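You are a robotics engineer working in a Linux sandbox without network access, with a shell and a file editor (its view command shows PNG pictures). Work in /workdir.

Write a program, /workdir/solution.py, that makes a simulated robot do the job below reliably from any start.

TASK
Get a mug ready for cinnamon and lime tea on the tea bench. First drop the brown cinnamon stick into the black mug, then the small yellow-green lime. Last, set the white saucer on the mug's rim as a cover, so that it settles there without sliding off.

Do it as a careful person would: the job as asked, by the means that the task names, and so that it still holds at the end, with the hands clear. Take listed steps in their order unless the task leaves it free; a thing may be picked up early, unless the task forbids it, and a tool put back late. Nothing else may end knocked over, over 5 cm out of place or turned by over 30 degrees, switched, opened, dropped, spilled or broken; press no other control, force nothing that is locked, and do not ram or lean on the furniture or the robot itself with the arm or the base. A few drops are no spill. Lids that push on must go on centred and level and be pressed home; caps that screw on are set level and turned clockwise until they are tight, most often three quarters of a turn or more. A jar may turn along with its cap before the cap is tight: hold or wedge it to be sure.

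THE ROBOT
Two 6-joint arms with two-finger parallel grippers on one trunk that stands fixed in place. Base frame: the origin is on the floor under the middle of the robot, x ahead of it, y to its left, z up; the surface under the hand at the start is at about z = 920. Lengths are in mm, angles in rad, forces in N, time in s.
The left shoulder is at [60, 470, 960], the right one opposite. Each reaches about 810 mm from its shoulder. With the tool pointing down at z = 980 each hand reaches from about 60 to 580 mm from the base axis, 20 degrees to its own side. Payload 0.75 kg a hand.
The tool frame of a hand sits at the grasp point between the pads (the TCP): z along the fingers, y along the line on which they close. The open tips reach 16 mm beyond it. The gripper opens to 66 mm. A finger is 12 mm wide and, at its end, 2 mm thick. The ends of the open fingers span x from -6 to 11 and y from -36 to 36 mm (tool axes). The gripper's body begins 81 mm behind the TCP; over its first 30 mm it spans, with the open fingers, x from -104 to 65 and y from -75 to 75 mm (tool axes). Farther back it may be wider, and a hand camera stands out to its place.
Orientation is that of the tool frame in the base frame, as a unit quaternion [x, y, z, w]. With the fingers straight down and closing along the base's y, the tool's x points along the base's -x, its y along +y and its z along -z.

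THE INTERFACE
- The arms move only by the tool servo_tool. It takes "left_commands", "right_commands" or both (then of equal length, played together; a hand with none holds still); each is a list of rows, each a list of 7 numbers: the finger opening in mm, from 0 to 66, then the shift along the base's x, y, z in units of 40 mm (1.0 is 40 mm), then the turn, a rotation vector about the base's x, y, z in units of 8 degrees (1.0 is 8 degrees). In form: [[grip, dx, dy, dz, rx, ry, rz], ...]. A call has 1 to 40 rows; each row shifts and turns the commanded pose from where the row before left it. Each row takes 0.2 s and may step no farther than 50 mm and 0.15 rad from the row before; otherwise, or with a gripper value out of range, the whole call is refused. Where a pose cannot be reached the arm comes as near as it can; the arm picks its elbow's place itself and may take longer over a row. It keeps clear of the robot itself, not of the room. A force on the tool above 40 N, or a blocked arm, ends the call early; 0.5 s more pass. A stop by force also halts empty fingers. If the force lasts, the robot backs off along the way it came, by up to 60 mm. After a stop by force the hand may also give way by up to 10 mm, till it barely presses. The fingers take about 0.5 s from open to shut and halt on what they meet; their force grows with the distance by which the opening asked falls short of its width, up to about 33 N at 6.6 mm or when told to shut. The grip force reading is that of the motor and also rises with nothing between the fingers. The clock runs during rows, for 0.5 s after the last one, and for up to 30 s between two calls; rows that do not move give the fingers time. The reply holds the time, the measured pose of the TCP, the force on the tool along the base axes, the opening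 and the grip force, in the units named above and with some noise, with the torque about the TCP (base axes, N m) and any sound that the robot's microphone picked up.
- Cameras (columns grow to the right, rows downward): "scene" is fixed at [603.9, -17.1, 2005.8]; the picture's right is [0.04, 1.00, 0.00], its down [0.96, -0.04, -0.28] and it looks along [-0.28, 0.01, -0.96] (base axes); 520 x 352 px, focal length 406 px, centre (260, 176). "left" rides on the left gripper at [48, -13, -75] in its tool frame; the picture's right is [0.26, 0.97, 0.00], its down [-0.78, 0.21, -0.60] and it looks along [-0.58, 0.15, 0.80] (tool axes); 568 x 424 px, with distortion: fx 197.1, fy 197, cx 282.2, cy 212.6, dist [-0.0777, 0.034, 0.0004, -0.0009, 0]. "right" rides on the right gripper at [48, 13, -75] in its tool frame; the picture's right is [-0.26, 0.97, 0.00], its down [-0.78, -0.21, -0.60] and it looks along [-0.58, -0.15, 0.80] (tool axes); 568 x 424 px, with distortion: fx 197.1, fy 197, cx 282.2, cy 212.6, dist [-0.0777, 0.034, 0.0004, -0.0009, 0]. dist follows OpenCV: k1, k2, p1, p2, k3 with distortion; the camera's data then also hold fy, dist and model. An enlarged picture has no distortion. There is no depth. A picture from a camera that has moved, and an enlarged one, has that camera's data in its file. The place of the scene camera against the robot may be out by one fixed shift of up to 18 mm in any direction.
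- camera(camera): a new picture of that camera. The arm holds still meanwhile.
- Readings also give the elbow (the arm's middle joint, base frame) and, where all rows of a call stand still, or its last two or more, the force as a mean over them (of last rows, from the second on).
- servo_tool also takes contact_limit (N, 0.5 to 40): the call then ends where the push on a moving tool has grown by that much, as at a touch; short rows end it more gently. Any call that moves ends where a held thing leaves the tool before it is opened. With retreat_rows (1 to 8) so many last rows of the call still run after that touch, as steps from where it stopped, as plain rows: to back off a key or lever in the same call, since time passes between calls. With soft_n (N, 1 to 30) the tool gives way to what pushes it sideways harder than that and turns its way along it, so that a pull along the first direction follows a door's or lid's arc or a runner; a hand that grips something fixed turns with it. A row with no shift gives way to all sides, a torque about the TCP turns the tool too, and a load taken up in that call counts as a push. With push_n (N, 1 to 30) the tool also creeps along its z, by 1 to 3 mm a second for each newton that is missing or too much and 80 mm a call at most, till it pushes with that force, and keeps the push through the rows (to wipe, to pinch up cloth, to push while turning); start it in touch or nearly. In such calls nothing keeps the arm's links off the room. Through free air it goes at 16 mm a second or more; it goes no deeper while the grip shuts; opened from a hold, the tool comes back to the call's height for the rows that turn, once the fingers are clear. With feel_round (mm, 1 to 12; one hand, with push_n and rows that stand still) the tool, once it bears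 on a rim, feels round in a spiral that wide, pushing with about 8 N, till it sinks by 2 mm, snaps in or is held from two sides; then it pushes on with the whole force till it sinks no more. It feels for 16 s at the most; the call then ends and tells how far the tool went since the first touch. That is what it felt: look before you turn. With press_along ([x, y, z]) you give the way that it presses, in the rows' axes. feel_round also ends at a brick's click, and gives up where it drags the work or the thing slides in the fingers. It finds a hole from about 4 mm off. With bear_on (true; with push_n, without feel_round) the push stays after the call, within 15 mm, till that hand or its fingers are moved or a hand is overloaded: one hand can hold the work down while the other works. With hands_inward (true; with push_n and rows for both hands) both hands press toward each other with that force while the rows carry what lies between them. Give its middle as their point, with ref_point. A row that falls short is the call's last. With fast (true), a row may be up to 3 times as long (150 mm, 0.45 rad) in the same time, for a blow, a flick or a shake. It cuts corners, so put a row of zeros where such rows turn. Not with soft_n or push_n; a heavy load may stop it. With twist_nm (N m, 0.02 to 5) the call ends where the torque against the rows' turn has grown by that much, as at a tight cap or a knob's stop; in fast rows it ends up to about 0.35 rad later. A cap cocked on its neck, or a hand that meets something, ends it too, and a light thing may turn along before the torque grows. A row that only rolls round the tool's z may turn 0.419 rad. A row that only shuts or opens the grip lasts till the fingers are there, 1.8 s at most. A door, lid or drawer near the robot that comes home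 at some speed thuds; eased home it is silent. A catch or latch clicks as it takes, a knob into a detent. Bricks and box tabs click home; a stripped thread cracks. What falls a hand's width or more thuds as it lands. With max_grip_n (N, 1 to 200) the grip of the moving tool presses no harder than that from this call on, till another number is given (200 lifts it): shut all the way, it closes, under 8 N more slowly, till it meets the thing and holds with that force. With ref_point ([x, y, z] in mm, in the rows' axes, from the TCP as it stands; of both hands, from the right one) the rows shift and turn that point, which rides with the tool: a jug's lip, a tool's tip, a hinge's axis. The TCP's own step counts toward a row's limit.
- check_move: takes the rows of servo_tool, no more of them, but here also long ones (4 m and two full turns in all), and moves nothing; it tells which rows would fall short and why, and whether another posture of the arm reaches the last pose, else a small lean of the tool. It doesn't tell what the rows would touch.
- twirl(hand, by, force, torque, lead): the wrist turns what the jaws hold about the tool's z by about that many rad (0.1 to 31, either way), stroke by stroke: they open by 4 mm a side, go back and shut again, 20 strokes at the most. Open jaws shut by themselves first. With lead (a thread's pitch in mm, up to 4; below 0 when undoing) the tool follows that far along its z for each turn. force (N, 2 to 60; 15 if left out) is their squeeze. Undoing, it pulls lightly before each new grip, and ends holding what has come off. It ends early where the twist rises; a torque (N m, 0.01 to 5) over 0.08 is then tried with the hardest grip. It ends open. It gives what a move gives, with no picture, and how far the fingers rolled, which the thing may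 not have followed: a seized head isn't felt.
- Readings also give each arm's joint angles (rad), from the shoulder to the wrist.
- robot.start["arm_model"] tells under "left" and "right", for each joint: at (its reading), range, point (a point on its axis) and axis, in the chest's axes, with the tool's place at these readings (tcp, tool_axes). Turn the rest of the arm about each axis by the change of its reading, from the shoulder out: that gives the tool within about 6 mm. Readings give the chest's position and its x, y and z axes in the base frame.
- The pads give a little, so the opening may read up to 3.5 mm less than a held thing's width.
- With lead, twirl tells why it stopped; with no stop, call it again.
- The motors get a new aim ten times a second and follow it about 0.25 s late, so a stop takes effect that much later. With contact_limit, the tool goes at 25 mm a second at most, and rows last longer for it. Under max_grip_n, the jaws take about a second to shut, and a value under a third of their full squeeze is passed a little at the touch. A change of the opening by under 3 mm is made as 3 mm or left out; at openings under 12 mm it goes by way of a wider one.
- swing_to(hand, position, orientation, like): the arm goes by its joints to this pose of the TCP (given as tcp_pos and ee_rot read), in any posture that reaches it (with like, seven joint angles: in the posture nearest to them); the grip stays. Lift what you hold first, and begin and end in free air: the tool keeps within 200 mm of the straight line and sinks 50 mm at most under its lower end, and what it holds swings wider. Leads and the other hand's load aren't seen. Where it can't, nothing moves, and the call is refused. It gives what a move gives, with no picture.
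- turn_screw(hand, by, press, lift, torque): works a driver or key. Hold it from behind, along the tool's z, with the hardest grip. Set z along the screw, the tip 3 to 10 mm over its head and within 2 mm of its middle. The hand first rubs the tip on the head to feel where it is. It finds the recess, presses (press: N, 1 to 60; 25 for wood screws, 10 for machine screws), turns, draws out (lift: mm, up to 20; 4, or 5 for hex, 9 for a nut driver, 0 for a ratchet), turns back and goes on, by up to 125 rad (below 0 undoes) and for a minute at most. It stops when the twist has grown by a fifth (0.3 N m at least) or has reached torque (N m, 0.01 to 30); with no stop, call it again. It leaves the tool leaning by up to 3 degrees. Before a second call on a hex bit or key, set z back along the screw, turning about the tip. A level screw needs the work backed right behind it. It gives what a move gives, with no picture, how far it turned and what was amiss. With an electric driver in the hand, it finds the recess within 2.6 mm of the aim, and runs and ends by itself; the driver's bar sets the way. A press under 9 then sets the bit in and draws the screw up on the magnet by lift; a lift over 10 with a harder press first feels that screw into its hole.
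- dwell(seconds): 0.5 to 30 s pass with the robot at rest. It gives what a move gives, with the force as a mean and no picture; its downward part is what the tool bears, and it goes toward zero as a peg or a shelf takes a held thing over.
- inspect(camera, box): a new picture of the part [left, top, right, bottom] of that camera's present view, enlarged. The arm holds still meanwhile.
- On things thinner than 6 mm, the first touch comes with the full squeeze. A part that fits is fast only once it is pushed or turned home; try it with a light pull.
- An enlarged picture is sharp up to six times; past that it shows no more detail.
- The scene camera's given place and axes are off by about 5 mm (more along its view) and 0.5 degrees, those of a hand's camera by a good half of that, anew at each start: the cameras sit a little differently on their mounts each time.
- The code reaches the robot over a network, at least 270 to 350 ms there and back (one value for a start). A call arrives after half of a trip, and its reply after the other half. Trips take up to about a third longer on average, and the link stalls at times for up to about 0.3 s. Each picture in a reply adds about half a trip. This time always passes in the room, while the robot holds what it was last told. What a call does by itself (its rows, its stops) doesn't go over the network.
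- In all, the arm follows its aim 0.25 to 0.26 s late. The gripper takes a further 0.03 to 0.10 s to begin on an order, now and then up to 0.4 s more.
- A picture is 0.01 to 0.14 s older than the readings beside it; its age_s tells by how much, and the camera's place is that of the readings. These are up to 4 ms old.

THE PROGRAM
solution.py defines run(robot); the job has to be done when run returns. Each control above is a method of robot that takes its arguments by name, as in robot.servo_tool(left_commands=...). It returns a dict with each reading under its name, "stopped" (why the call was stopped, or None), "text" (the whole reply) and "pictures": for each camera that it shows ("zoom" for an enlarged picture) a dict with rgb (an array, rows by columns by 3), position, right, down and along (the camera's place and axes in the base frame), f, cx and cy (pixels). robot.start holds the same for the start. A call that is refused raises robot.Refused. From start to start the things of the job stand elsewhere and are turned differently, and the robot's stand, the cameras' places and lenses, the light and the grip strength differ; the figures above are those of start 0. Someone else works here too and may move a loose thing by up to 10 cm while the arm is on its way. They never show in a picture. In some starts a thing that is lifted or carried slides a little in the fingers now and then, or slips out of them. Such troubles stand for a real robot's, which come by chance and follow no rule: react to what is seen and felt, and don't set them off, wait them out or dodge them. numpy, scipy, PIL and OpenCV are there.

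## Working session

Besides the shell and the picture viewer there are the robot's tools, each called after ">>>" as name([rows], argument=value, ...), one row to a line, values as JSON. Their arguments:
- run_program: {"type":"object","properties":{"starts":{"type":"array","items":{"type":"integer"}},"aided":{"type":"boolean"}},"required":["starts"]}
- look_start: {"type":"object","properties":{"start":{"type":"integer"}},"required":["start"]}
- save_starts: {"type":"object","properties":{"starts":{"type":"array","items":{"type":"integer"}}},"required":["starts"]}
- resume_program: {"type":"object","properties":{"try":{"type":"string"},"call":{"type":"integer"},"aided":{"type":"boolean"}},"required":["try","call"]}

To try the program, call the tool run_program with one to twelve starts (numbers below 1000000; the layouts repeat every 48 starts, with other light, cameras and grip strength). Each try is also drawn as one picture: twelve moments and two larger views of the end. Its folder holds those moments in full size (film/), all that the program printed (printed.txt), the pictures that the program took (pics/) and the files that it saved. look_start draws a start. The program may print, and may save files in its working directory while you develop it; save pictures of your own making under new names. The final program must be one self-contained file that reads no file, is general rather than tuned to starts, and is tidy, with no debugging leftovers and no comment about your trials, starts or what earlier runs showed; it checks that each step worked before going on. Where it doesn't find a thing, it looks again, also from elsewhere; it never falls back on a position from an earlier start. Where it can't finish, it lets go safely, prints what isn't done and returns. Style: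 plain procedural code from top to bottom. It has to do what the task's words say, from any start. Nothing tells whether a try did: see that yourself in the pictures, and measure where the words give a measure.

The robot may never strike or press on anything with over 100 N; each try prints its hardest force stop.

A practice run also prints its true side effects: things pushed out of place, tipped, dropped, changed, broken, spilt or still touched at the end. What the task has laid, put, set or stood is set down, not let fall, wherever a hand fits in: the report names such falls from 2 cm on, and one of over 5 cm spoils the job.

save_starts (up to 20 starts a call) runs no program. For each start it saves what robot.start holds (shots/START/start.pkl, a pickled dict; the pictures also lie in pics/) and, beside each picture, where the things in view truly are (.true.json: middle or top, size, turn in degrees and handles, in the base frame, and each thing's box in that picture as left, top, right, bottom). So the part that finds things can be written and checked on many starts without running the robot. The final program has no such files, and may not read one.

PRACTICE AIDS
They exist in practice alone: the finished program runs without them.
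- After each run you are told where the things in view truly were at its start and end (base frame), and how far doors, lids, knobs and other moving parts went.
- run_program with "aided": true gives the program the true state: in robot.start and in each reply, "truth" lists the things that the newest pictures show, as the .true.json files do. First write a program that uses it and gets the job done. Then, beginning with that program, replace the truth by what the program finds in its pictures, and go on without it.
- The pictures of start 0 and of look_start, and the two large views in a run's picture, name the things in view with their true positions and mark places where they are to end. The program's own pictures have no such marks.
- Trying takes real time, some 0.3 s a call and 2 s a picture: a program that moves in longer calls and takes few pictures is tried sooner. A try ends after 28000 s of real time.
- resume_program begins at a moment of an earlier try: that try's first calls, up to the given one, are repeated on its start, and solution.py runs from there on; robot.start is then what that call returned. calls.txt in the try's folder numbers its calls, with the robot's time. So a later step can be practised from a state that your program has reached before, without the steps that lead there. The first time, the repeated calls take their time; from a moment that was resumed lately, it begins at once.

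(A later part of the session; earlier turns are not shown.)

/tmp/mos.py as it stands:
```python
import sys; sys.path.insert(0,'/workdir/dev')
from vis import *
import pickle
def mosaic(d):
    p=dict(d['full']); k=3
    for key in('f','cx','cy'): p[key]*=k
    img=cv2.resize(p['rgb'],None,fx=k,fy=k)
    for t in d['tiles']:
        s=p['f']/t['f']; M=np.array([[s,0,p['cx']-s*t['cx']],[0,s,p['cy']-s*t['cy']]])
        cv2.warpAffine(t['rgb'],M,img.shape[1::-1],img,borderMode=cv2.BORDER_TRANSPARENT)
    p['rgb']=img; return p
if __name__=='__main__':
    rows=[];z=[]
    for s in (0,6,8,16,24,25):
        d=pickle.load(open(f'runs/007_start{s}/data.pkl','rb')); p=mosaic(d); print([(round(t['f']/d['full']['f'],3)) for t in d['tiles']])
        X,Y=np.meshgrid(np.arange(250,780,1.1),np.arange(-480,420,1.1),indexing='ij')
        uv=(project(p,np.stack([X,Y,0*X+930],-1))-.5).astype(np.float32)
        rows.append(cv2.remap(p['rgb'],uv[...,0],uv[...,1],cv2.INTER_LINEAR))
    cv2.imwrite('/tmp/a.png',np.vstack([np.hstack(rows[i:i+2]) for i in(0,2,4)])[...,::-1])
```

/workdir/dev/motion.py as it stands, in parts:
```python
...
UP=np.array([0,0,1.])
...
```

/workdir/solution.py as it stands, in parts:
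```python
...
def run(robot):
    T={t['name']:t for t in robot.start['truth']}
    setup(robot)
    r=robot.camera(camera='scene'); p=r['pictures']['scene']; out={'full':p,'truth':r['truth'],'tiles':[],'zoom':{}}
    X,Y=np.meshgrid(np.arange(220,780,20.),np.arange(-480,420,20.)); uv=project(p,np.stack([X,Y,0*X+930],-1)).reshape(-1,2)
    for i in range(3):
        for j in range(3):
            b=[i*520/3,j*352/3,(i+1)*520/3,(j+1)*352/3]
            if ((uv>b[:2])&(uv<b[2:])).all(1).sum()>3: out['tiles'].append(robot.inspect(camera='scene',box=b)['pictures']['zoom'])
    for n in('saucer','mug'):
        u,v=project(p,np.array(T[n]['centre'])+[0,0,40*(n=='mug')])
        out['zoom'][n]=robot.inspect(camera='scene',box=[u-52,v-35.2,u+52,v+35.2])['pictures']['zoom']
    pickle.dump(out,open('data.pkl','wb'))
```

View /tmp/a.png

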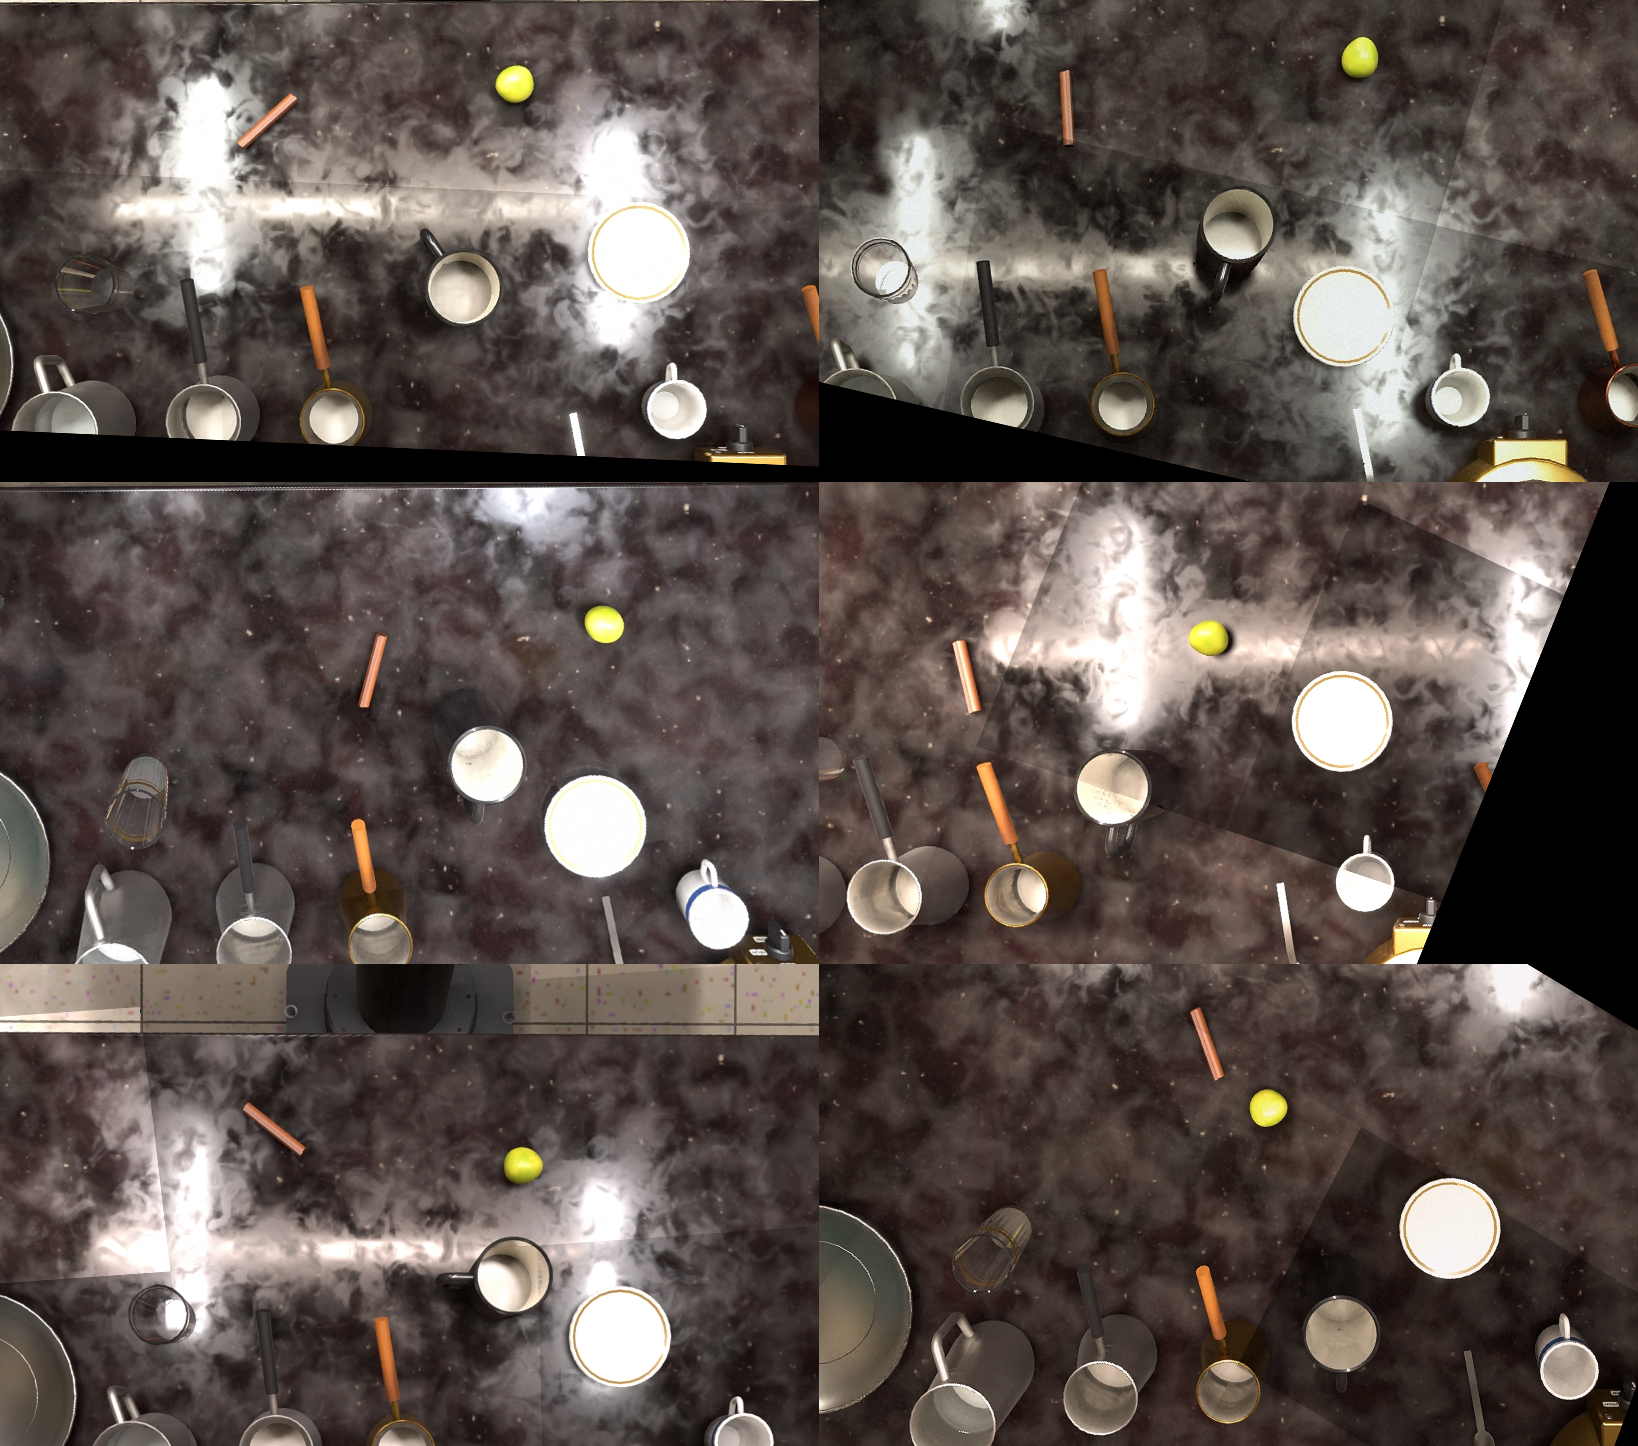

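```bash
cd /workdir
cat > dev/see.py <<'E'
def axes(pic):
    return np.array([pic['right'], pic['down'], pic['along']])


def project(pic, points):
    """Pixel coordinates of points in the base frame."""
    d = (np.asarray(points, float) - pic['position']) @ axes(pic).T
    x, y = (d[..., k] / np.maximum(d[..., 2], 1e-3) for k in (0, 1))
    k1, k2, p1, p2, _ = pic.get('dist', np.zeros(5))
    r2 = x * x + y * y
    gain = 1 + k1 * r2 + k2 * r2 * r2
    x, y = (x * gain + 2 * p1 * x * y + p2 * (r2 + 2 * x * x),
            y * gain + 2 * p2 * x * y + p1 * (r2 + 2 * y * y))
    return np.stack([pic['cx'] + pic['f'] * x, pic['cy'] + pic.get('fy', pic['f']) * y], -1)


def colours(pic, points):
    """The picture's colours at a grid of points; black outside the picture."""
    uv = (project(pic, points) - 0.5).astype(np.float32)
    return cv2.remap(pic['rgb'].astype(np.float32), uv[..., 0], uv[..., 1], cv2.INTER_LINEAR)


def plane_axes(normal):
    a = unit(np.cross([0, 1, 0], normal))
    return a, np.cross(normal, a)


def top_view(pic, centre, span, normal=UP):
    """The plane through centre as seen from above, at 1 mm a cell: its points and their colours."""
    a, b = plane_axes(normal)
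    steps = np.arange(-span, span + 1.0)
    grid = centre + steps[:, None, None] * a + steps[None, :, None] * b
    return grid, colours(pic, grid)


def unit(v):
    return v / np.linalg.norm(v)


def blobs(grid, mask):
    """Middle, long direction, length, width and cells of each patch of a top view."""
    mask = cv2.morphologyEx(mask.astype(np.uint8), cv2.MORPH_CLOSE, np.ones((5, 5)))
    mask = cv2.morphologyEx(mask, cv2.MORPH_OPEN, np.ones((3, 3)))
    count, labels, stats, _ = cv2.connectedComponentsWithStats(mask)
    for k in range(1, count):
        if 250 < stats[k, cv2.CC_STAT_AREA] < 4000:
            cells = labels == k
            points = grid[cells]
            mean = points.mean(0)
            ways = np.linalg.eigh(np.cov(points.T))[1][:, :0:-1]
            low, high = np.percentile((points - mean) @ ways, [0.5, 99.5], axis=0)
            length, width = high - low + 1
            yield mean + ways @ (low + high) / 2, ways[:, 0], length, width, cells
E
cat > /tmp/t.py <<'E'
import sys; sys.path.insert(0,'/workdir/dev'); sys.path.insert(0,'/tmp')
from mos import mosaic
exec(open('/workdir/dev/motion.py').read()); exec(open('/workdir/dev/see.py').read())
np.set_printoptions(precision=2,suppress=True,linewidth=200)
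A=np.linspace(0,2*np.pi,72,endpoint=False); D=np.c_[np.cos(A),np.sin(A),0*A]
def ring(img,r0,r1):
    g=np.arange(-60,61.); R=np.hypot(*np.meshgrid(g,g)); k=((R>=r0)&(R<=r1)).astype(np.float32)
    return cv2.filter2D(img,-1,k/k.sum())
from scipy.ndimage import maximum_filter
for s in (0,6,8,10,12,16,19,24,25,30):
    d=pickle.load(open(f'runs/007_start{s}/data.pkl','rb')); p=mosaic(d); T={t['name']:t for t in d['truth']}
    grid,v=top_view(p,np.array([500,0,926.]),520)
    med=np.median(v[380:700,150:850].reshape(-1,3),0); v=v*med.mean()/med; r,g,b=v.transpose(2,0,1)
    print(s,'bench',med)
    for c,w,L,W,cells in blobs(grid,(r-g>14)&(r-g>.1*r)&(r>70)):
        if 50<L<130 and W<25:
            m=np.median(v[cells],0); print('   ','STICK' if np.linalg.norm(c-T['cinnamon stick']['centre'])<40 else 'other','%.0f x %.0f'%(L,W),m.round(),'sat %.2f hue %.2f'%(1-m[2]/m[0],(m[1]-m[2])/(m[0]-m[2])))
    grid,v=top_view(p,np.array([500,0,1018.]),520); v=v*med.mean()/med
    f=np.log(v.mean(2)+15); sc=ring(f,29,33.5)-ring(f,36,38.5); m=(sc==maximum_filter(sc,41))&(grid[...,0]>300); i=np.argwhere(m)[np.argsort(-sc[m])][:3]
    for a,b in i:
        c=grid[a,b]; pr=colours(p,c+D[:,None]*np.arange(22,43,2.)[:,None])*med.mean()/med
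        ins=np.median(pr[:,2:6].reshape(-1,3),0)
        print('   ','MUG  ' if np.linalg.norm((c-T['mug']['centre'])[:2])<50 else 'other','%.2f'%sc[a,b],np.median(pr.mean(2),0).round().astype(int),'tint',ins[[0,2]]/ins[1])
E
python3 /tmp/t.py
```

```text
0 bench [114.76 104.86  99.25]
    STICK 82 x 14 [212. 157. 123.] sat 0.42 hue 0.38
    other 121 x 19 [161. 104.  56.] sat 0.65 hue 0.46
    other 103 x 18 [172. 112.  60.] sat 0.65 hue 0.46
    other 64 x 23 [102.  69.  51.] sat 0.50 hue 0.35
    other 65 x 23 [103.  66.  50.] sat 0.51 hue 0.30
    other 0.80 [233 242 242 224 200  88  64  44  40  38  41] tint [0.94 1.  ]
    MUG   0.79 [176 168 155 173 185 194 207 127  60  58  54] tint [0.98 0.93]
    other 0.75 [ 91  97 106 100  97  86  52  42  42  42  42] tint [1.07 0.9 ]
6 bench [82.59 76.3  69.54]
    STICK 82 x 13 [165. 122. 101.] sat 0.39 hue 0.33
    other 108 x 16 [123.  80.  43.] sat 0.65 hue 0.46
    other 107 x 17 [146.  97.  55.] sat 0.63 hue 0.46
    other 62 x 18 [85. 67. 29.] sat 0.65 hue 0.68
    MUG   0.94 [112 120 126 130 136 140 143 116  45  48  54] tint [0.99 0.9 ]
    other 0.74 [78 85 95 81 82 65 45 39 36 33 32] tint [1.09 0.89]
    other 0.68 [191 214 200 206 200  93  64  48  50  50  48] tint [0.94 1.01]
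8 bench [80.27 69.09 67.86]
    STICK 84 x 14 [202. 154. 111.] sat 0.45 hue 0.47
    other 81 x 19 [200. 145.  79.] sat 0.60 hue 0.54
    other 88 x 18 [209. 151.  78.] sat 0.63 hue 0.56
    other 0.76 [255 255 254 254 253 247 178  99  57  51  37] tint [0.86 1.02]
    other 0.76 [254 255 254 255 255 255 149  52  42  25  25] tint [0.86 1.02]
    other 0.73 [121 127 138 155 157 170  57  57  55  54  53] tint [0.96 0.82]
10 bench [89.09 83.31 77.06]
    STICK 80 x 13 [190. 150. 126.] sat 0.34 hue 0.37
    other 120 x 17 [171. 114.  64.] sat 0.63 hue 0.47
    other 108 x 18 [182. 121.  70.] sat 0.61 hue 0.46
    MUG   0.85 [144 151 161 164 171 176 178 110  52  45  45] tint [0.98 0.95]
    other 0.72 [ 87  94 104 101  82  85  51  44  43  41  40] tint [1.08 0.94]
    other 0.62 [79 88 96 89 85 83 62 51 48 48 50] tint [1.08 0.89]
12 bench [111.54 101.86  98.95]
    STICK 80 x 13 [198. 146. 119.] sat 0.40 hue 0.34
    other 103 x 17 [169. 109.  59.] sat 0.65 hue 0.45
    MUG   0.81 [192 175 163 157 178 193 225 119  61  60  46] tint [0.97 0.93]
    other 0.79 [253 254 243 235 188 101  71  45  44  41  43] tint [0.93 1.  ]
    other 0.73 [112 115 121 115 106  72  53  47  46  45  45] tint [1.06 0.91]
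16 bench [96.79 81.1  73.7 ]
    STICK 81 x 7 [186. 123.  79.] sat 0.57 hue 0.41
    other 117 x 19 [194. 138.  83.] sat 0.57 hue 0.49
    MUG   0.90 [208 209 210 215 229 234 234 105  74  60  52] tint [0.93 0.95]
    other 0.71 [257 257 257 257 257 256 220 211 205  95  79] tint [0.84 1.1 ]
    other 0.64 [119 129 135 144 157  96  55  51  51  50  50] tint [0.99 0.85]
19 bench [112.16  98.62  90.74]
    STICK 82 x 14 [179. 134. 113.] sat 0.37 hue 0.32
    other 93 x 19 [173. 115.  64.] sat 0.63 hue 0.46
    other 78 x 16 [184. 144.  95.] sat 0.48 hue 0.55
    MUG   0.74 [189 178 175 202 212 213 218 129  71  63  58] tint [0.97 0.96]
    other 0.70 [ 84  87  96  95 101  98  78  71  59  58  27] tint [0.84 0.88]
    other 0.66 [219 215 217 201 132  78  65  54  47  44  48] tint [0.93 1.06]
24 bench [94.73 84.25 80.38]
    STICK 83 x 13 [176. 126. 100.] sat 0.43 hue 0.34
    other 73 x 19 [118.  74.  39.] sat 0.67 hue 0.44
    MUG   0.87 [184 188 182 181 187 196 208 150  55  76 131] tint [0.99 0.95]
    other 0.85 [174 174 174 170 152  62  40  35  31  21  21] tint [0.95 1.02]
    other 0.56 [161 160 165 159 159 158 157 156 154 143 145] tint [0.98 0.94]
25 bench [60.3  47.02 41.86]
    STICK 81 x 14 [169. 144. 124.] sat 0.27 hue 0.44
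    other 84 x 17 [172. 127.  63.] sat 0.63 hue 0.58
    MUG   0.90 [149 151 153 153 153 153 157  77  47  33  24] tint [0.88 0.96]
    other 0.86 [175 177 182 182 141 111  43  32  26  25  25] tint [0.86 1.05]
    other 0.64 [ 95 103 113 126 101  74  35  38  38  37  38] tint [0.96 0.85]
30 bench [90.81 79.98 71.53]
    STICK 82 x 14 [156. 117.  98.] sat 0.37 hue 0.32
    other 116 x 16 [130.  84.  45.] sat 0.66 hue 0.45
    other 105 x 17 [153. 101.  56.] sat 0.64 hue 0.46
    MUG   0.88 [128 120 137 143 148 151 149  85  44  39  34] tint [0.96 0.96]
    other 0.75 [219 216 203 184 177  87  68  53  45  43  42] tint [0.94 1.02]
    other 0.73 [83 89 99 91 82 50 43 37 36 35 36] tint [1.09 0.92]
```

```bash
cd /workdir; mkdir -p src
cat > src/1_head.py <<'E'
"""Drop the cinnamon stick and then the lime into the mug, and cover the mug with the saucer.

The scene camera finds the things and checks each step. The hand cameras aim the grasps and
drops, since a hand truly lies a little off its readings. Lengths are in mm.
"""
import cv2
import numpy as np
from scipy.ndimage import gaussian_filter1d, maximum_filter
from scipy.optimize import least_squares
from scipy.spatial import cKDTree
from scipy.spatial.transform import Rotation

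STICK, LIME, MUG, SAUCER = 'cinnamon stick', 'lime', 'mug', 'saucer'
UP, SIDE = np.array([0.0, 0.0, 1.0]), np.array([0.0, 1.0, 0.0])

# The things. Each is located by one feature: the middle of the stick and of the lime,
# the inner edge of the mug's rim, and the saucer's gold ring.
BENCH = 920.0
HEIGHT = {STICK: BENCH + 6, LIME: BENCH + 19, MUG: BENCH + 98, SAUCER: BENCH + 14}
STICK_LENGTH, LIME_WIDTH, MOUTH_RADIUS, RING_RADIUS = 81.0, 40.5, 35.3, 50.7
OUTLINE = {STICK: (42, BENCH + 12), LIME: (22, BENCH + 42),          # radius, top
           MUG: (55, BENCH + 98), SAUCER: (56, BENCH + 16)}
OPENING = {STICK: 46, LIME: 66, SAUCER: 26}
SQUEEZE = {STICK: 18, LIME: 15, SAUCER: 200}
HELD_WIDTH = {STICK: (6, 18), LIME: (30, 48), SAUCER: (0.7, 10)}

# The robot.
SHOULDER = {'left': np.array([60.0, 470.0, 960.0]), 'right': np.array([60.0, -470.0, 960.0])}
UPPER_ARM, FOREARM, HAND = np.array([60.0, 0.0, 300.0]), 300.0, 200.0
JOINT_LIMITS = np.array([[-3.0, -1.75, 0.2, -2.9, -1.75, -3.0], [3.0, 1.18, 3.0, 2.9, 2.1, 3.0]])
HAND_CORNERS = np.array([(x, side * y, z) for side in (-1, 1) for x, y, z in [
    (0, 36, 10), (-18, 45, -35), (18, 45, -35), (-25, 75, -81), (25, 75, -81),
    (-104, 25, -81), (-104, 25, -130), (65, 25, -75)]], float)
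TRAVEL_HEIGHT = BENCH + 180

arms = {}       # per hand: its readings, its commanded joint angles and what it holds
places = {}     # per thing: where the scene camera last saw it, and its direction


class Trouble(Exception):
    """A step went wrong and has to be begun anew."""


E
cat > src/2_motion.py <<'E'
# ---------------------------------------------------------------- geometry

def unit(v):
    return v / np.linalg.norm(v)


def flat(v):
    return v * [1, 1, 0]


def turn(axis, angle):
    return Rotation.from_rotvec(axis * angle).as_matrix()


def righting(normal):
    """The least rotation that sets this normal upright."""
    return Rotation.align_vectors([UP], [normal])[0].as_matrix()


def outward(hand, point):
    """The level direction from the shoulder to a point."""
    return unit(flat(point - SHOULDER[hand]))


def facing(hand, point, pitch, roll=0):
    """The tool pointing away from the shoulder, pitch degrees below level, rolled about itself."""
    x, y, _ = outward(hand, point)
    return turn(UP, np.arctan2(y, x)) @ turn(SIDE, np.radians(90 + pitch)) @ turn(UP, np.radians(roll))


def tool_pose(hand, q):
    upper = turn(UP, q[0]) @ turn(SIDE, q[1])
    fore = upper @ turn(SIDE, q[2])
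    rot = fore @ turn(UP, q[3]) @ turn(SIDE, q[4]) @ turn(UP, q[5])
    return SHOULDER[hand] + upper @ UPPER_ARM + FOREARM * fore[:, 2] + HAND * rot[:, 2], rot


def joints_for(hand, pos, rot, spare=0):
    """Joint angles for a tool pose; None unless it is in reach with spare mm left over."""
    wrist = pos - HAND * rot[:, 2] - SHOULDER[hand]
    span, upper = np.linalg.norm(wrist), np.linalg.norm(UPPER_ARM)
    if not 150 < span < upper + FOREARM - 5 - spare:
        return None
    crook = np.arctan2(UPPER_ARM[0], UPPER_ARM[2])
    waist = np.arctan2(wrist[1], wrist[0])
    shoulder = (np.arccos(wrist[2] / span) - crook
                - np.arccos((upper ** 2 + span ** 2 - FOREARM ** 2) / (2 * upper * span)))
    elbow = crook + np.arccos((span ** 2 - upper ** 2 - FOREARM ** 2) / (2 * upper * FOREARM))
    rest = (turn(UP, waist) @ turn(SIDE, shoulder + elbow)).T @ rot
    twist = np.arctan(rest[1, 2] / rest[0, 2]) if abs(rest[1, 2]) > 1e-6 else 0.0
    rest = turn(UP, -twist) @ rest
    q = np.array([waist, shoulder, elbow, twist,
                  np.arctan2(rest[0, 2], rest[2, 2]), np.arctan2(rest[1, 0], rest[1, 1])])
    return q if np.all((JOINT_LIMITS[0] < q) & (q < JOINT_LIMITS[1])) else None


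# ---------------------------------------------------------------- moving

def take_readings(hand, reply):
    arm = arms[hand]
    arm['q'] = np.delete(reply[hand + '_joint angles'], 2) * ([-1, 1, 1, -1, 1, -1] if hand == 'left' else 1)
    arm['pos'], arm['rot'] = tool_pose(hand, arm['q'])
    arm['width'] = reply[hand + '_width']


def usual_lag(hand, q):
    """Reading minus command of each joint, after it has turned up (row 0) or down (row 1)."""
    reach = np.linalg.norm(flat(tool_pose(hand, q)[0] - SHOULDER[hand]))
    return np.array([[-0.004, 0.002, -0.008, 0, -0.003, 0],
                     [0.004, 0.012 + 5.8e-5 * reach, 0.018, 0, 0.012, 0]])


def play(robot, hand, rows, **options):
    for k in range(0, len(rows), 40):
        reply = robot.servo_tool(**{hand + '_commands': rows[k:k + 40]}, **options)
        take_readings(hand, reply)
        if reply['stopped']:
            raise Trouble(f'the {hand} hand was stopped: {reply["stopped"]}')


def drive(robot, hand, pos, rot, step=25, learn=True):
    """Go to a pose by the joints, step mm a row, leading each joint by what friction holds it back."""
    arm = arms[hand]
    goal = joints_for(hand, pos, rot)
    if goal is None:
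        raise Trouble(f'a pose is out of the {hand} hand\'s reach')
    way = goal - arm['q']
    least = np.array([0.002, 0.002, 0.003, np.inf, 0.005, np.inf])
    ways = np.array([way > least, way < -least])
    kept = np.where(np.isfinite(least), arm['q'] - arm['aim'], 0)
    first = arm['q'] - np.select(ways, usual_lag(hand, arm['q']) + arm['extra lag'], kept)
    last = goal - np.select(ways, usual_lag(hand, goal) + arm['extra lag'], kept)
    samples = np.array([tool_pose(hand, q)[0] for q in np.linspace(first, last, 9)])
    length = 8 * np.linalg.norm(np.diff(samples, axis=0), axis=1).max()
    swing = np.abs(way[[0, 3, 5]]).sum() + abs(way[[1, 2, 4]].sum())
    count = int(np.ceil(max(1, length / step, swing / 0.12)))
    poses = [tool_pose(hand, q) for q in [arm['aim'], *np.linspace(first, last, count + 1)]]
    play(robot, hand, [[arm['grip'], *(p1 - p0) / 40, *Rotation.from_matrix(r1 @ r0.T).as_rotvec(degrees=True) / 8]
                       for (p0, r0), (p1, r1) in zip(poses, poses[1:])])
    arm['aim'] = last
    if learn:
        extra = np.clip(arm['q'] - last - usual_lag(hand, goal), -0.025, 0.025)
        arm['extra lag'] = np.where(ways, extra, arm['extra lag'])
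    if arm['holds'] and not holding(hand, arm['holds']):
        raise Trouble(f'the {arm["holds"]} slipped out of the fingers')


def settle(robot, hand, pos, rot, step=15, within=2.5):
    """Go to a pose and correct until the readings agree with it."""
    for _ in range(4):
        drive(robot, hand, pos, rot, step)
        if np.linalg.norm(arms[hand]['pos'] - pos) < within:
            break


def touch_down(robot, hand, pos, rot, way, doubt):
    """Creep along way through pos, give or take doubt mm, until the hand is held up. True if it was."""
    arm = arms[hand]
    settle(robot, hand, pos - way * doubt, rot, step=8)
    for depth in np.arange(-doubt + 3, doubt + 9, 3):
        before = arm['pos']
        drive(robot, hand, pos + way * depth, rot, learn=False)
        behind = (pos + way * depth - arm['pos'])[2] / way[2]
        if behind > 7 or behind > 3.5 and (arm['pos'] - before)[2] / way[2] < 1.3:
            return True
    return False


def set_grip(robot, hand, opening, squeeze=200):
    arms[hand]['grip'] = opening
    play(robot, hand, [[opening, 0, 0, 0, 0, 0, 0]] * 3, max_grip_n=squeeze)


def holding(hand, name):
    low, high = HELD_WIDTH[name]
    return low < arms[hand]['width'] < high


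def let_go(robot, hand, opening):
    arms[hand]['holds'] = None
    set_grip(robot, hand, opening)


def swing(robot, hand, pos, rot):
    """Go to a pose by an absolute command, so that the commanded pose is known again."""
    q = joints_for(hand, pos, rot)
    like = np.insert(q * ([-1, 1, 1, -1, 1, -1] if hand == 'left' else 1), 2, 0)
    take_readings(hand, robot.swing_to(hand=hand, position=pos.tolist(), like=like.tolist(),
                                       orientation=Rotation.from_matrix(rot).as_quat().tolist()))
    arms[hand].update({'aim': q, 'extra lag': np.zeros((2, 6))})


def rise(robot, hand):
    """Go up to the travelling height, drawing the hand in as far as its reach needs."""
    arm = arms[hand]
    pos = arm['pos'] + UP * max(0, TRAVEL_HEIGHT - arm['pos'][2])
    for back in range(0, 200, 10):
        if joints_for(hand, pos - back * outward(hand, pos), arm['rot'], 10) is not None:
            break
    drive(robot, hand, pos - back * outward(hand, pos), arm['rot'], step=15)


def park(robot, hand):
    """Take the hand out of the scene camera's view of the work."""
    pos = SHOULDER[hand] + [220, 0, 210]
    swing(robot, hand, pos, facing(hand, pos, 80))


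E
cat > src/3_vision.py <<'E'
# ---------------------------------------------------------------- pictures

def project(pic, points):
    """Pixel coordinates of points in the base frame."""
    d = (points - pic['position']) @ np.array([pic['right'], pic['down'], pic['along']]).T
    x, y = (d[..., k] / np.maximum(d[..., 2], 1.0) for k in (0, 1))
    k1, k2, p1, p2, _ = pic.get('dist', np.zeros(5))
    r2 = x * x + y * y
    gain = 1 + k1 * r2 + k2 * r2 * r2
    x, y = (x * gain + 2 * p1 * x * y + p2 * (r2 + 2 * x * x),
            y * gain + 2 * p2 * x * y + p1 * (r2 + 2 * y * y))
    return np.stack([pic['cx'] + pic['f'] * x, pic['cy'] + pic.get('fy', pic['f']) * y], -1)


def sample(pic, image, points):
    """An image's values where the picture shows a grid of points; zero outside of it."""
    uv = np.clip(project(pic, points) - 0.5, -9, 9999).astype(np.float32)
    return cv2.remap(image.astype(np.float32), uv[..., 0], uv[..., 1], cv2.INTER_LINEAR)


def level_grid(centre, span):
    """Points 1 mm apart on the level square that reaches span mm to each side of centre."""
    steps = np.arange(-span, span + 1.0)
    return centre + np.stack(np.meshgrid(steps, steps, [0.0], indexing='ij'), -1)[:, :, 0]


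def circle(centre, normal, radius, count=120):
    a = unit(np.cross(SIDE, normal))
    angles = np.linspace(0, 2 * np.pi, count, endpoint=False)[:, None]
    return centre + radius * (np.cos(angles) * a + np.sin(angles) * np.cross(normal, a))


def at_height(pic, point, z):
    """Where the line of sight to a point passes this height."""
    ray = point - pic['position']
    return pic['position'] + ray * (z - pic['position'][2]) / ray[2]


def enlarge(robot, camera, pic, centre, span):
    """A new, enlarged picture of what lies within span mm of centre; pic is the camera's plain view."""
    size = np.array(pic['rgb'].shape[1::-1], float)
    uv = project(pic, circle(centre, UP, span))
    half = size / 2 * np.clip((np.ptp(uv, axis=0) / size).max(), 1 / 6, 1)
    middle = np.clip((uv.min(0) + uv.max(0)) / 2, half, size - half)
    box = np.clip([middle - half, middle + half], 0, size)
    return robot.inspect(camera=camera, box=box.ravel().tolist())['pictures']['zoom']


def scene_zoom(robot, centre, span):
    return enlarge(robot, 'scene', robot.start['pictures']['scene'], centre, span)


def scene_mosaic(robot):
    """The scene camera's whole view, three times enlarged, joined from the tiles that show the bench."""
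    plain = robot.camera(camera='scene')['pictures']['scene']
    pic = dict(plain, rgb=cv2.resize(plain['rgb'], None, fx=3, fy=3),
               f=3 * plain['f'], cx=3 * plain['cx'], cy=3 * plain['cy'])
    size = np.array(plain['rgb'].shape[1::-1]) / 3
    bench = project(plain, np.array([(x, y, BENCH) for x in range(240, 800, 20) for y in range(-500, 500, 20)]))
    for corner in [size * (i, j) for i in range(3) for j in range(3)]:
        if np.all((bench > corner) & (bench < corner + size), axis=1).any():
            tile = robot.inspect(camera='scene', box=[*corner, *corner + size])['pictures']['zoom']
            k = pic['f'] / tile['f']
            shift = np.array([[k, 0, pic['cx'] - k * tile['cx']], [0, k, pic['cy'] - k * tile['cy']]])
            cv2.warpAffine(tile['rgb'], shift, pic['rgb'].shape[1::-1], pic['rgb'], borderMode=cv2.BORDER_TRANSPARENT)
    return pic


# ---------------------------------------------------------------- finding things
# Each finder searches span mm round a guess and returns its finds, best first. A find is the
# feature's place, with the distance from the camera reckoned from its size, and a direction:
# along the stick, or normal to a circle.

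def brown(rgb):
    red, green, blue = np.moveaxis(rgb, -1, 0)
    return (red - green > 0.08 * red + 10) & (red > 70) & (red - blue > 0.2 * red)


def yellow_green(rgb):
    red, green, blue = np.moveaxis(rgb, -1, 0)
    return green - blue - 2 * np.maximum(red - green, 0) > 0.3 * green + 10


def patches(grid, mask):
    """Middle, long direction, length, width and cells of each patch in a mask over a level grid."""
    mask = cv2.morphologyEx(mask.astype(np.uint8), cv2.MORPH_OPEN, np.ones((2, 2)))
    mask = cv2.morphologyEx(mask, cv2.MORPH_CLOSE, np.ones((7, 7)))
    count, labels, stats, _ = cv2.connectedComponentsWithStats(mask)
    for k in range(1, count):
        if 250 < stats[k, cv2.CC_STAT_AREA] < 4000:
            cells = labels == k
            points = grid[cells]
            ways = np.linalg.eigh(np.cov(points.T))[1][:, :0:-1]
            low, high = np.percentile((points - points.mean(0)) @ ways, [0.5, 99.5], axis=0)
            yield points.mean(0) + ways @ (low + high) / 2, ways[:, 0], *(high - low + 1), cells


def by_size(pic, point, ratio):
    return pic['position'] + (point - pic['position']) * ratio


def find_stick(pic, guess, span):
    grid = level_grid(guess, span + 45)
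    rgb = sample(pic, pic['rgb'], grid)
    finds = []
    for middle, way, length, width, cells in patches(grid, brown(rgb)):
        red, _, blue = np.median(rgb[cells], axis=0)
        odd = abs(length - STICK_LENGTH) / 16 + abs(width - 13) / 6 + max(0, 0.45 - blue / red) / 0.15
        if odd < 1.6:
            finds.append((odd, by_size(pic, middle, STICK_LENGTH / length), way))
    return [find[1:] for find in sorted(finds, key=lambda find: find[0])]


def find_lime(pic, guess, span):
    grid = level_grid(guess, span + 30)
    finds = []
    for middle, _, length, width, cells in patches(grid, yellow_green(sample(pic, pic['rgb'], grid))):
        slant = abs(unit(middle - pic['position'])[2])
        size = np.sqrt(length * width * slant)
        odd = abs(size - LIME_WIDTH) / 10 + abs(length * slant / width - 1) / 0.4
        if odd < 1.3 and cells.sum() > 0.55 * length * width:
            finds.append((odd, by_size(pic, middle, LIME_WIDTH / size), UP))
    return [find[1:] for find in sorted(finds, key=lambda find: find[0])]


def ring_mean(image, inner, outer):
    steps = np.arange(-60, 61)
    radii = np.hypot(*np.meshgrid(steps, steps))
    kernel = ((radii >= inner) & (radii <= outer)).astype(np.float32)
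    return cv2.filter2D(image, -1, kernel / kernel.sum())


def peaks(grid, score, span, count):
    best = (score == maximum_filter(score, 31)) & (score > 0)
    best &= np.abs(grid - grid.mean((0, 1))).max(-1) <= span
    return grid[best][np.argsort(-score[best])[:count]]


def fit_circle(pic, pixels, centre, normal, radius, slack):
    """The circle in space that runs through most of these pixels, and the share of it that they cover.

    The guess may be off by about slack mm.
    """
    tilt_axes = circle(np.zeros(3), normal, 1, 4)[:2]
    per_mm = pic['f'] / np.linalg.norm(centre - pic['position'])

    def outline(x):
        return project(pic, circle(x[:3], unit(normal + x[3:] @ tilt_axes), radius, 240))

    def misfit(x, scale):
        uv = outline(x)
        nearest = cKDTree(uv).query(pixels)[1]
        along = (np.roll(uv, 1, 0) - np.roll(uv, -1, 0))[nearest]
        off = pixels - uv[nearest]
        across = (off[:, 0] * along[:, 1] - off[:, 1] * along[:, 0]) / np.linalg.norm(along, axis=1)
        return np.append(np.arctan(across / per_mm / scale), 3 * x[3:])

    x = np.append(centre, [0, 0])
    for scale in np.geomspace(slack, 2.0, 3):
        x = least_squares(misfit, x, args=(scale,), x_scale=[1, 1, 1, 0.02, 0.02], max_nfev=25).x
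    cover = np.mean(cKDTree(pixels).query(outline(x))[0] < 1.0 * per_mm + 1)
    return x[:3], unit(normal + x[3:] @ tilt_axes), cover


def gold_line(pic):
    """A mask of thin yellow lines on white."""
    rgb = pic['rgb'].astype(np.float32)
    ground = cv2.morphologyEx(rgb, cv2.MORPH_CLOSE, np.ones((13, 13)))
    dip = ground - rgb
    return (ground.min(-1) > 130) & (dip[..., 2] > 1.4 * dip[..., 0] + 22) & (rgb[..., 0] > rgb[..., 2] + 15)


def fit_ring(pic, mask, centre, normal, slack):
    """The saucer's gold ring near a guess, as a list of one find or none."""
    pixels = np.argwhere(mask)[:, ::-1] + 0.5
    if len(pixels):
        per_mm = pic['f'] / np.linalg.norm(centre - pic['position'])
        gaps = cKDTree(project(pic, circle(centre, normal, RING_RADIUS))).query(pixels)[0]
        pixels = pixels[gaps < 2 * slack * per_mm]
    if len(pixels) < 60:
        return []
    centre, normal, cover = fit_circle(pic, pixels[::1 + len(pixels) // 900], centre, normal, RING_RADIUS, slack)
    return [(centre, normal)] if cover > 0.35 else []


def find_saucer(pic, guess, span):
    grid, mask = level_grid(guess, span + 60), gold_line(pic)
    score = ring_mean(sample(pic, mask, grid), RING_RADIUS - 5, RING_RADIUS + 5)
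    return [find for peak in peaks(grid, score, span, 2) for find in fit_ring(pic, mask, peak, UP, 7)]


def find_mug(pic, guess, span):
    """The mug is told by the sharp step from its pale inside to its black rim."""
    grid, light = level_grid(guess, span + 45), np.log(pic['rgb'].mean(-1) + 15)
    view = sample(pic, light, grid)
    view[view == 0] = np.median(light)
    score = ring_mean(view, MOUTH_RADIUS - 6, MOUTH_RADIUS - 1) - ring_mean(view, MOUTH_RADIUS + 1, MOUTH_RADIUS + 4)
    finds = []
    for centre in peaks(grid, score, span, 2 + span // 100):
        normal = UP
        for slack in (8, 4, 2):
            radii = MOUTH_RADIUS + np.arange(-slack, slack + 0.1, 0.25)
            spokes = np.stack([circle(centre, normal, radius) for radius in radii], 1)
            fall = -gaussian_filter1d(sample(pic, light, spokes), 2, axis=1, order=1, mode='nearest')
            edge = spokes[np.arange(len(spokes)), fall.argmax(1)][fall.max(1) > 0.02]
            if len(edge) < 30:
                break
            centre, normal, cover = fit_circle(pic, project(pic, edge), centre, normal, MOUTH_RADIUS, slack)
        else:
            inside, rim = (sample(pic, light, circle(centre, normal, MOUTH_RADIUS + d)[None]) for d in (-4, 2))
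            if cover > 0.5 and np.median(inside - rim) > 0.3:
                finds.append((-cover * np.median(inside - rim), centre, normal))
    return [find[1:] for find in sorted(finds, key=lambda find: find[0])]


FINDER = {STICK: find_stick, LIME: find_lime, MUG: find_mug, SAUCER: find_saucer}


E
cat > /tmp/t.py <<'E'
import sys,pickle,time; sys.path.insert(0,'/workdir/dev'); sys.path.insert(0,'/tmp')
from mos import mosaic
for f in('1_head','2_motion','3_vision'): exec(open(f'/workdir/src/{f}.py').read())
np.set_printoptions(precision=1,suppress=True,linewidth=200)
for s in (0,6,8,10,12,16,19,24,25,30):
    d=pickle.load(open(f'runs/007_start{s}/data.pkl','rb')); p=mosaic(d); T={t['name']:t for t in d['truth']}
    o=f'{s:2d}'; t0=time.time(); Z=''
    for n in FINDER:
        c=np.array(T[n]['centre']); c[2]=HEIGHT[n]
        if n==MUG: y=np.radians(T[n]['yaw']); c=c-18*np.array([np.cos(y),np.sin(y),0])
        F=FINDER[n](p,np.array([500,0,HEIGHT[n]]),500)
        o+=' |'+n[:4]+' '+' '.join('(%.0f,%.0f)'%(np.linalg.norm(at_height(p,x,HEIGHT[n])-c),x[2]-c[2]) for x,_ in F)
        if n in d['zoom']:
            F=FINDER[n](d['zoom'][n],c,40); Z+=' zoom '+' '.join(str(x-c)+'%.1f'%np.degrees(np.arccos(w[2])) for x,w in F)
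    print(o,Z,'%.1fs'%(time.time()-t0))
E
python3 /tmp/t.py
```

```text
 0 |cinn (23,21) (669,111) |lime (24,-11) |mug (268,-175) (22,23) (438,-89) (168,-60) (256,65) |sauc (22,-8) (22,-8)  zoom [ 6.1 20.1 20.7]1.4 zoom [ 5.1 23.4 -8.8]0.5 [ 5.1 23.4 -8.8]0.5 2.7s
 6 |cinn (15,16) |lime (14,16) |mug (277,-219) (16,25) (432,-149) (226,-89) (392,546) |sauc (17,-13) (17,-13)  zoom [  4.7 -17.5  23.5]1.0 zoom [ -2.2 -14.2 -15. ]0.5 [ -2.2 -14.2 -15. ]0.5 2.5s
 8 |cinn (18,55) (271,63) |lime (16,-13) |mug (293,-170) (13,10) (464,-138) (217,-86) (304,69) |sauc (14,-14) (14,-14)  zoom [9.  7.1 3.6]15.0 zoom [ 18.1  12.4 -12.5]0.2 [ 18.1  12.4 -12.5]0.2 2.7s
10 |cinn (2,-7) |lime (1,-25) |mug (5,19) (422,-113) (245,-39) (128,-89) |sauc (3,-10) (3,-10)  zoom [-1.  -3.1 17.7]1.1 zoom [ -3.4  -1.1 -11.1]0.6 [ -3.4  -1.1 -11.1]0.6 3.0s
12 |cinn (23,-7) |lime (24,-31) |mug (20,17) (422,-90) (250,64) |sauc (22,-11) (22,-11)  zoom [10.3 16.5 15.9]0.2 zoom [ 11.6  19.9 -10.1]0.5 [ 11.6  19.9 -10.1]0.5 3.0s
16 |cinn  |lime (5,-51) |mug (267,-187) (7,15) (142,-90) (255,64) (246,215) |sauc (7,-21) (7,-21)  zoom [-7.   1.1 10.5]0.5 zoom [ -5.5  -7.2 -20.5]0.5 [ -5.5  -7.2 -20.5]0.5 2.7s
19 |cinn (13,29) |lime (12,-47) |mug (12,20) (131,-82) (225,-185) (238,96) (256,70) (393,78) |sauc (11,-17) (11,-17)  zoom [-9.4  6.  18.1]1.5 zoom [-10.7   9.2 -15.3]0.4 [-10.7   9.2 -15.3]0.4 2.4s
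24 |cinn (21,24) |lime (19,-26) |mug (19,28) (266,-56) (201,-74) (435,197) (425,159) |sauc (20,-8) (20,-8)  zoom [-14.7 -11.5  23.6]1.1 zoom [-17.6  -7.2  -9.3]0.7 [-17.6  -7.2  -9.3]0.7 3.0s
25 |cinn  |lime (17,-42) |mug (233,-35) (21,11) (114,-93) (241,62) (171,244) (177,211) |sauc (19,-17) (19,-17)  zoom [-22.    6.    3.3]12.4 zoom [-10.5   7.3 -18.3]0.6 [-10.5   7.3 -18.3]0.6 2.7s
30 |cinn (28,18) |lime (27,-38) |mug (26,18) (453,-83) (279,27) |sauc (25,-10) (25,-10)  zoom [-17.8  17.7  17.5]6.0 zoom [-19.   18.8 -10.3]0.6 [-19.   18.8 -10.3]0.6 2.9s
```

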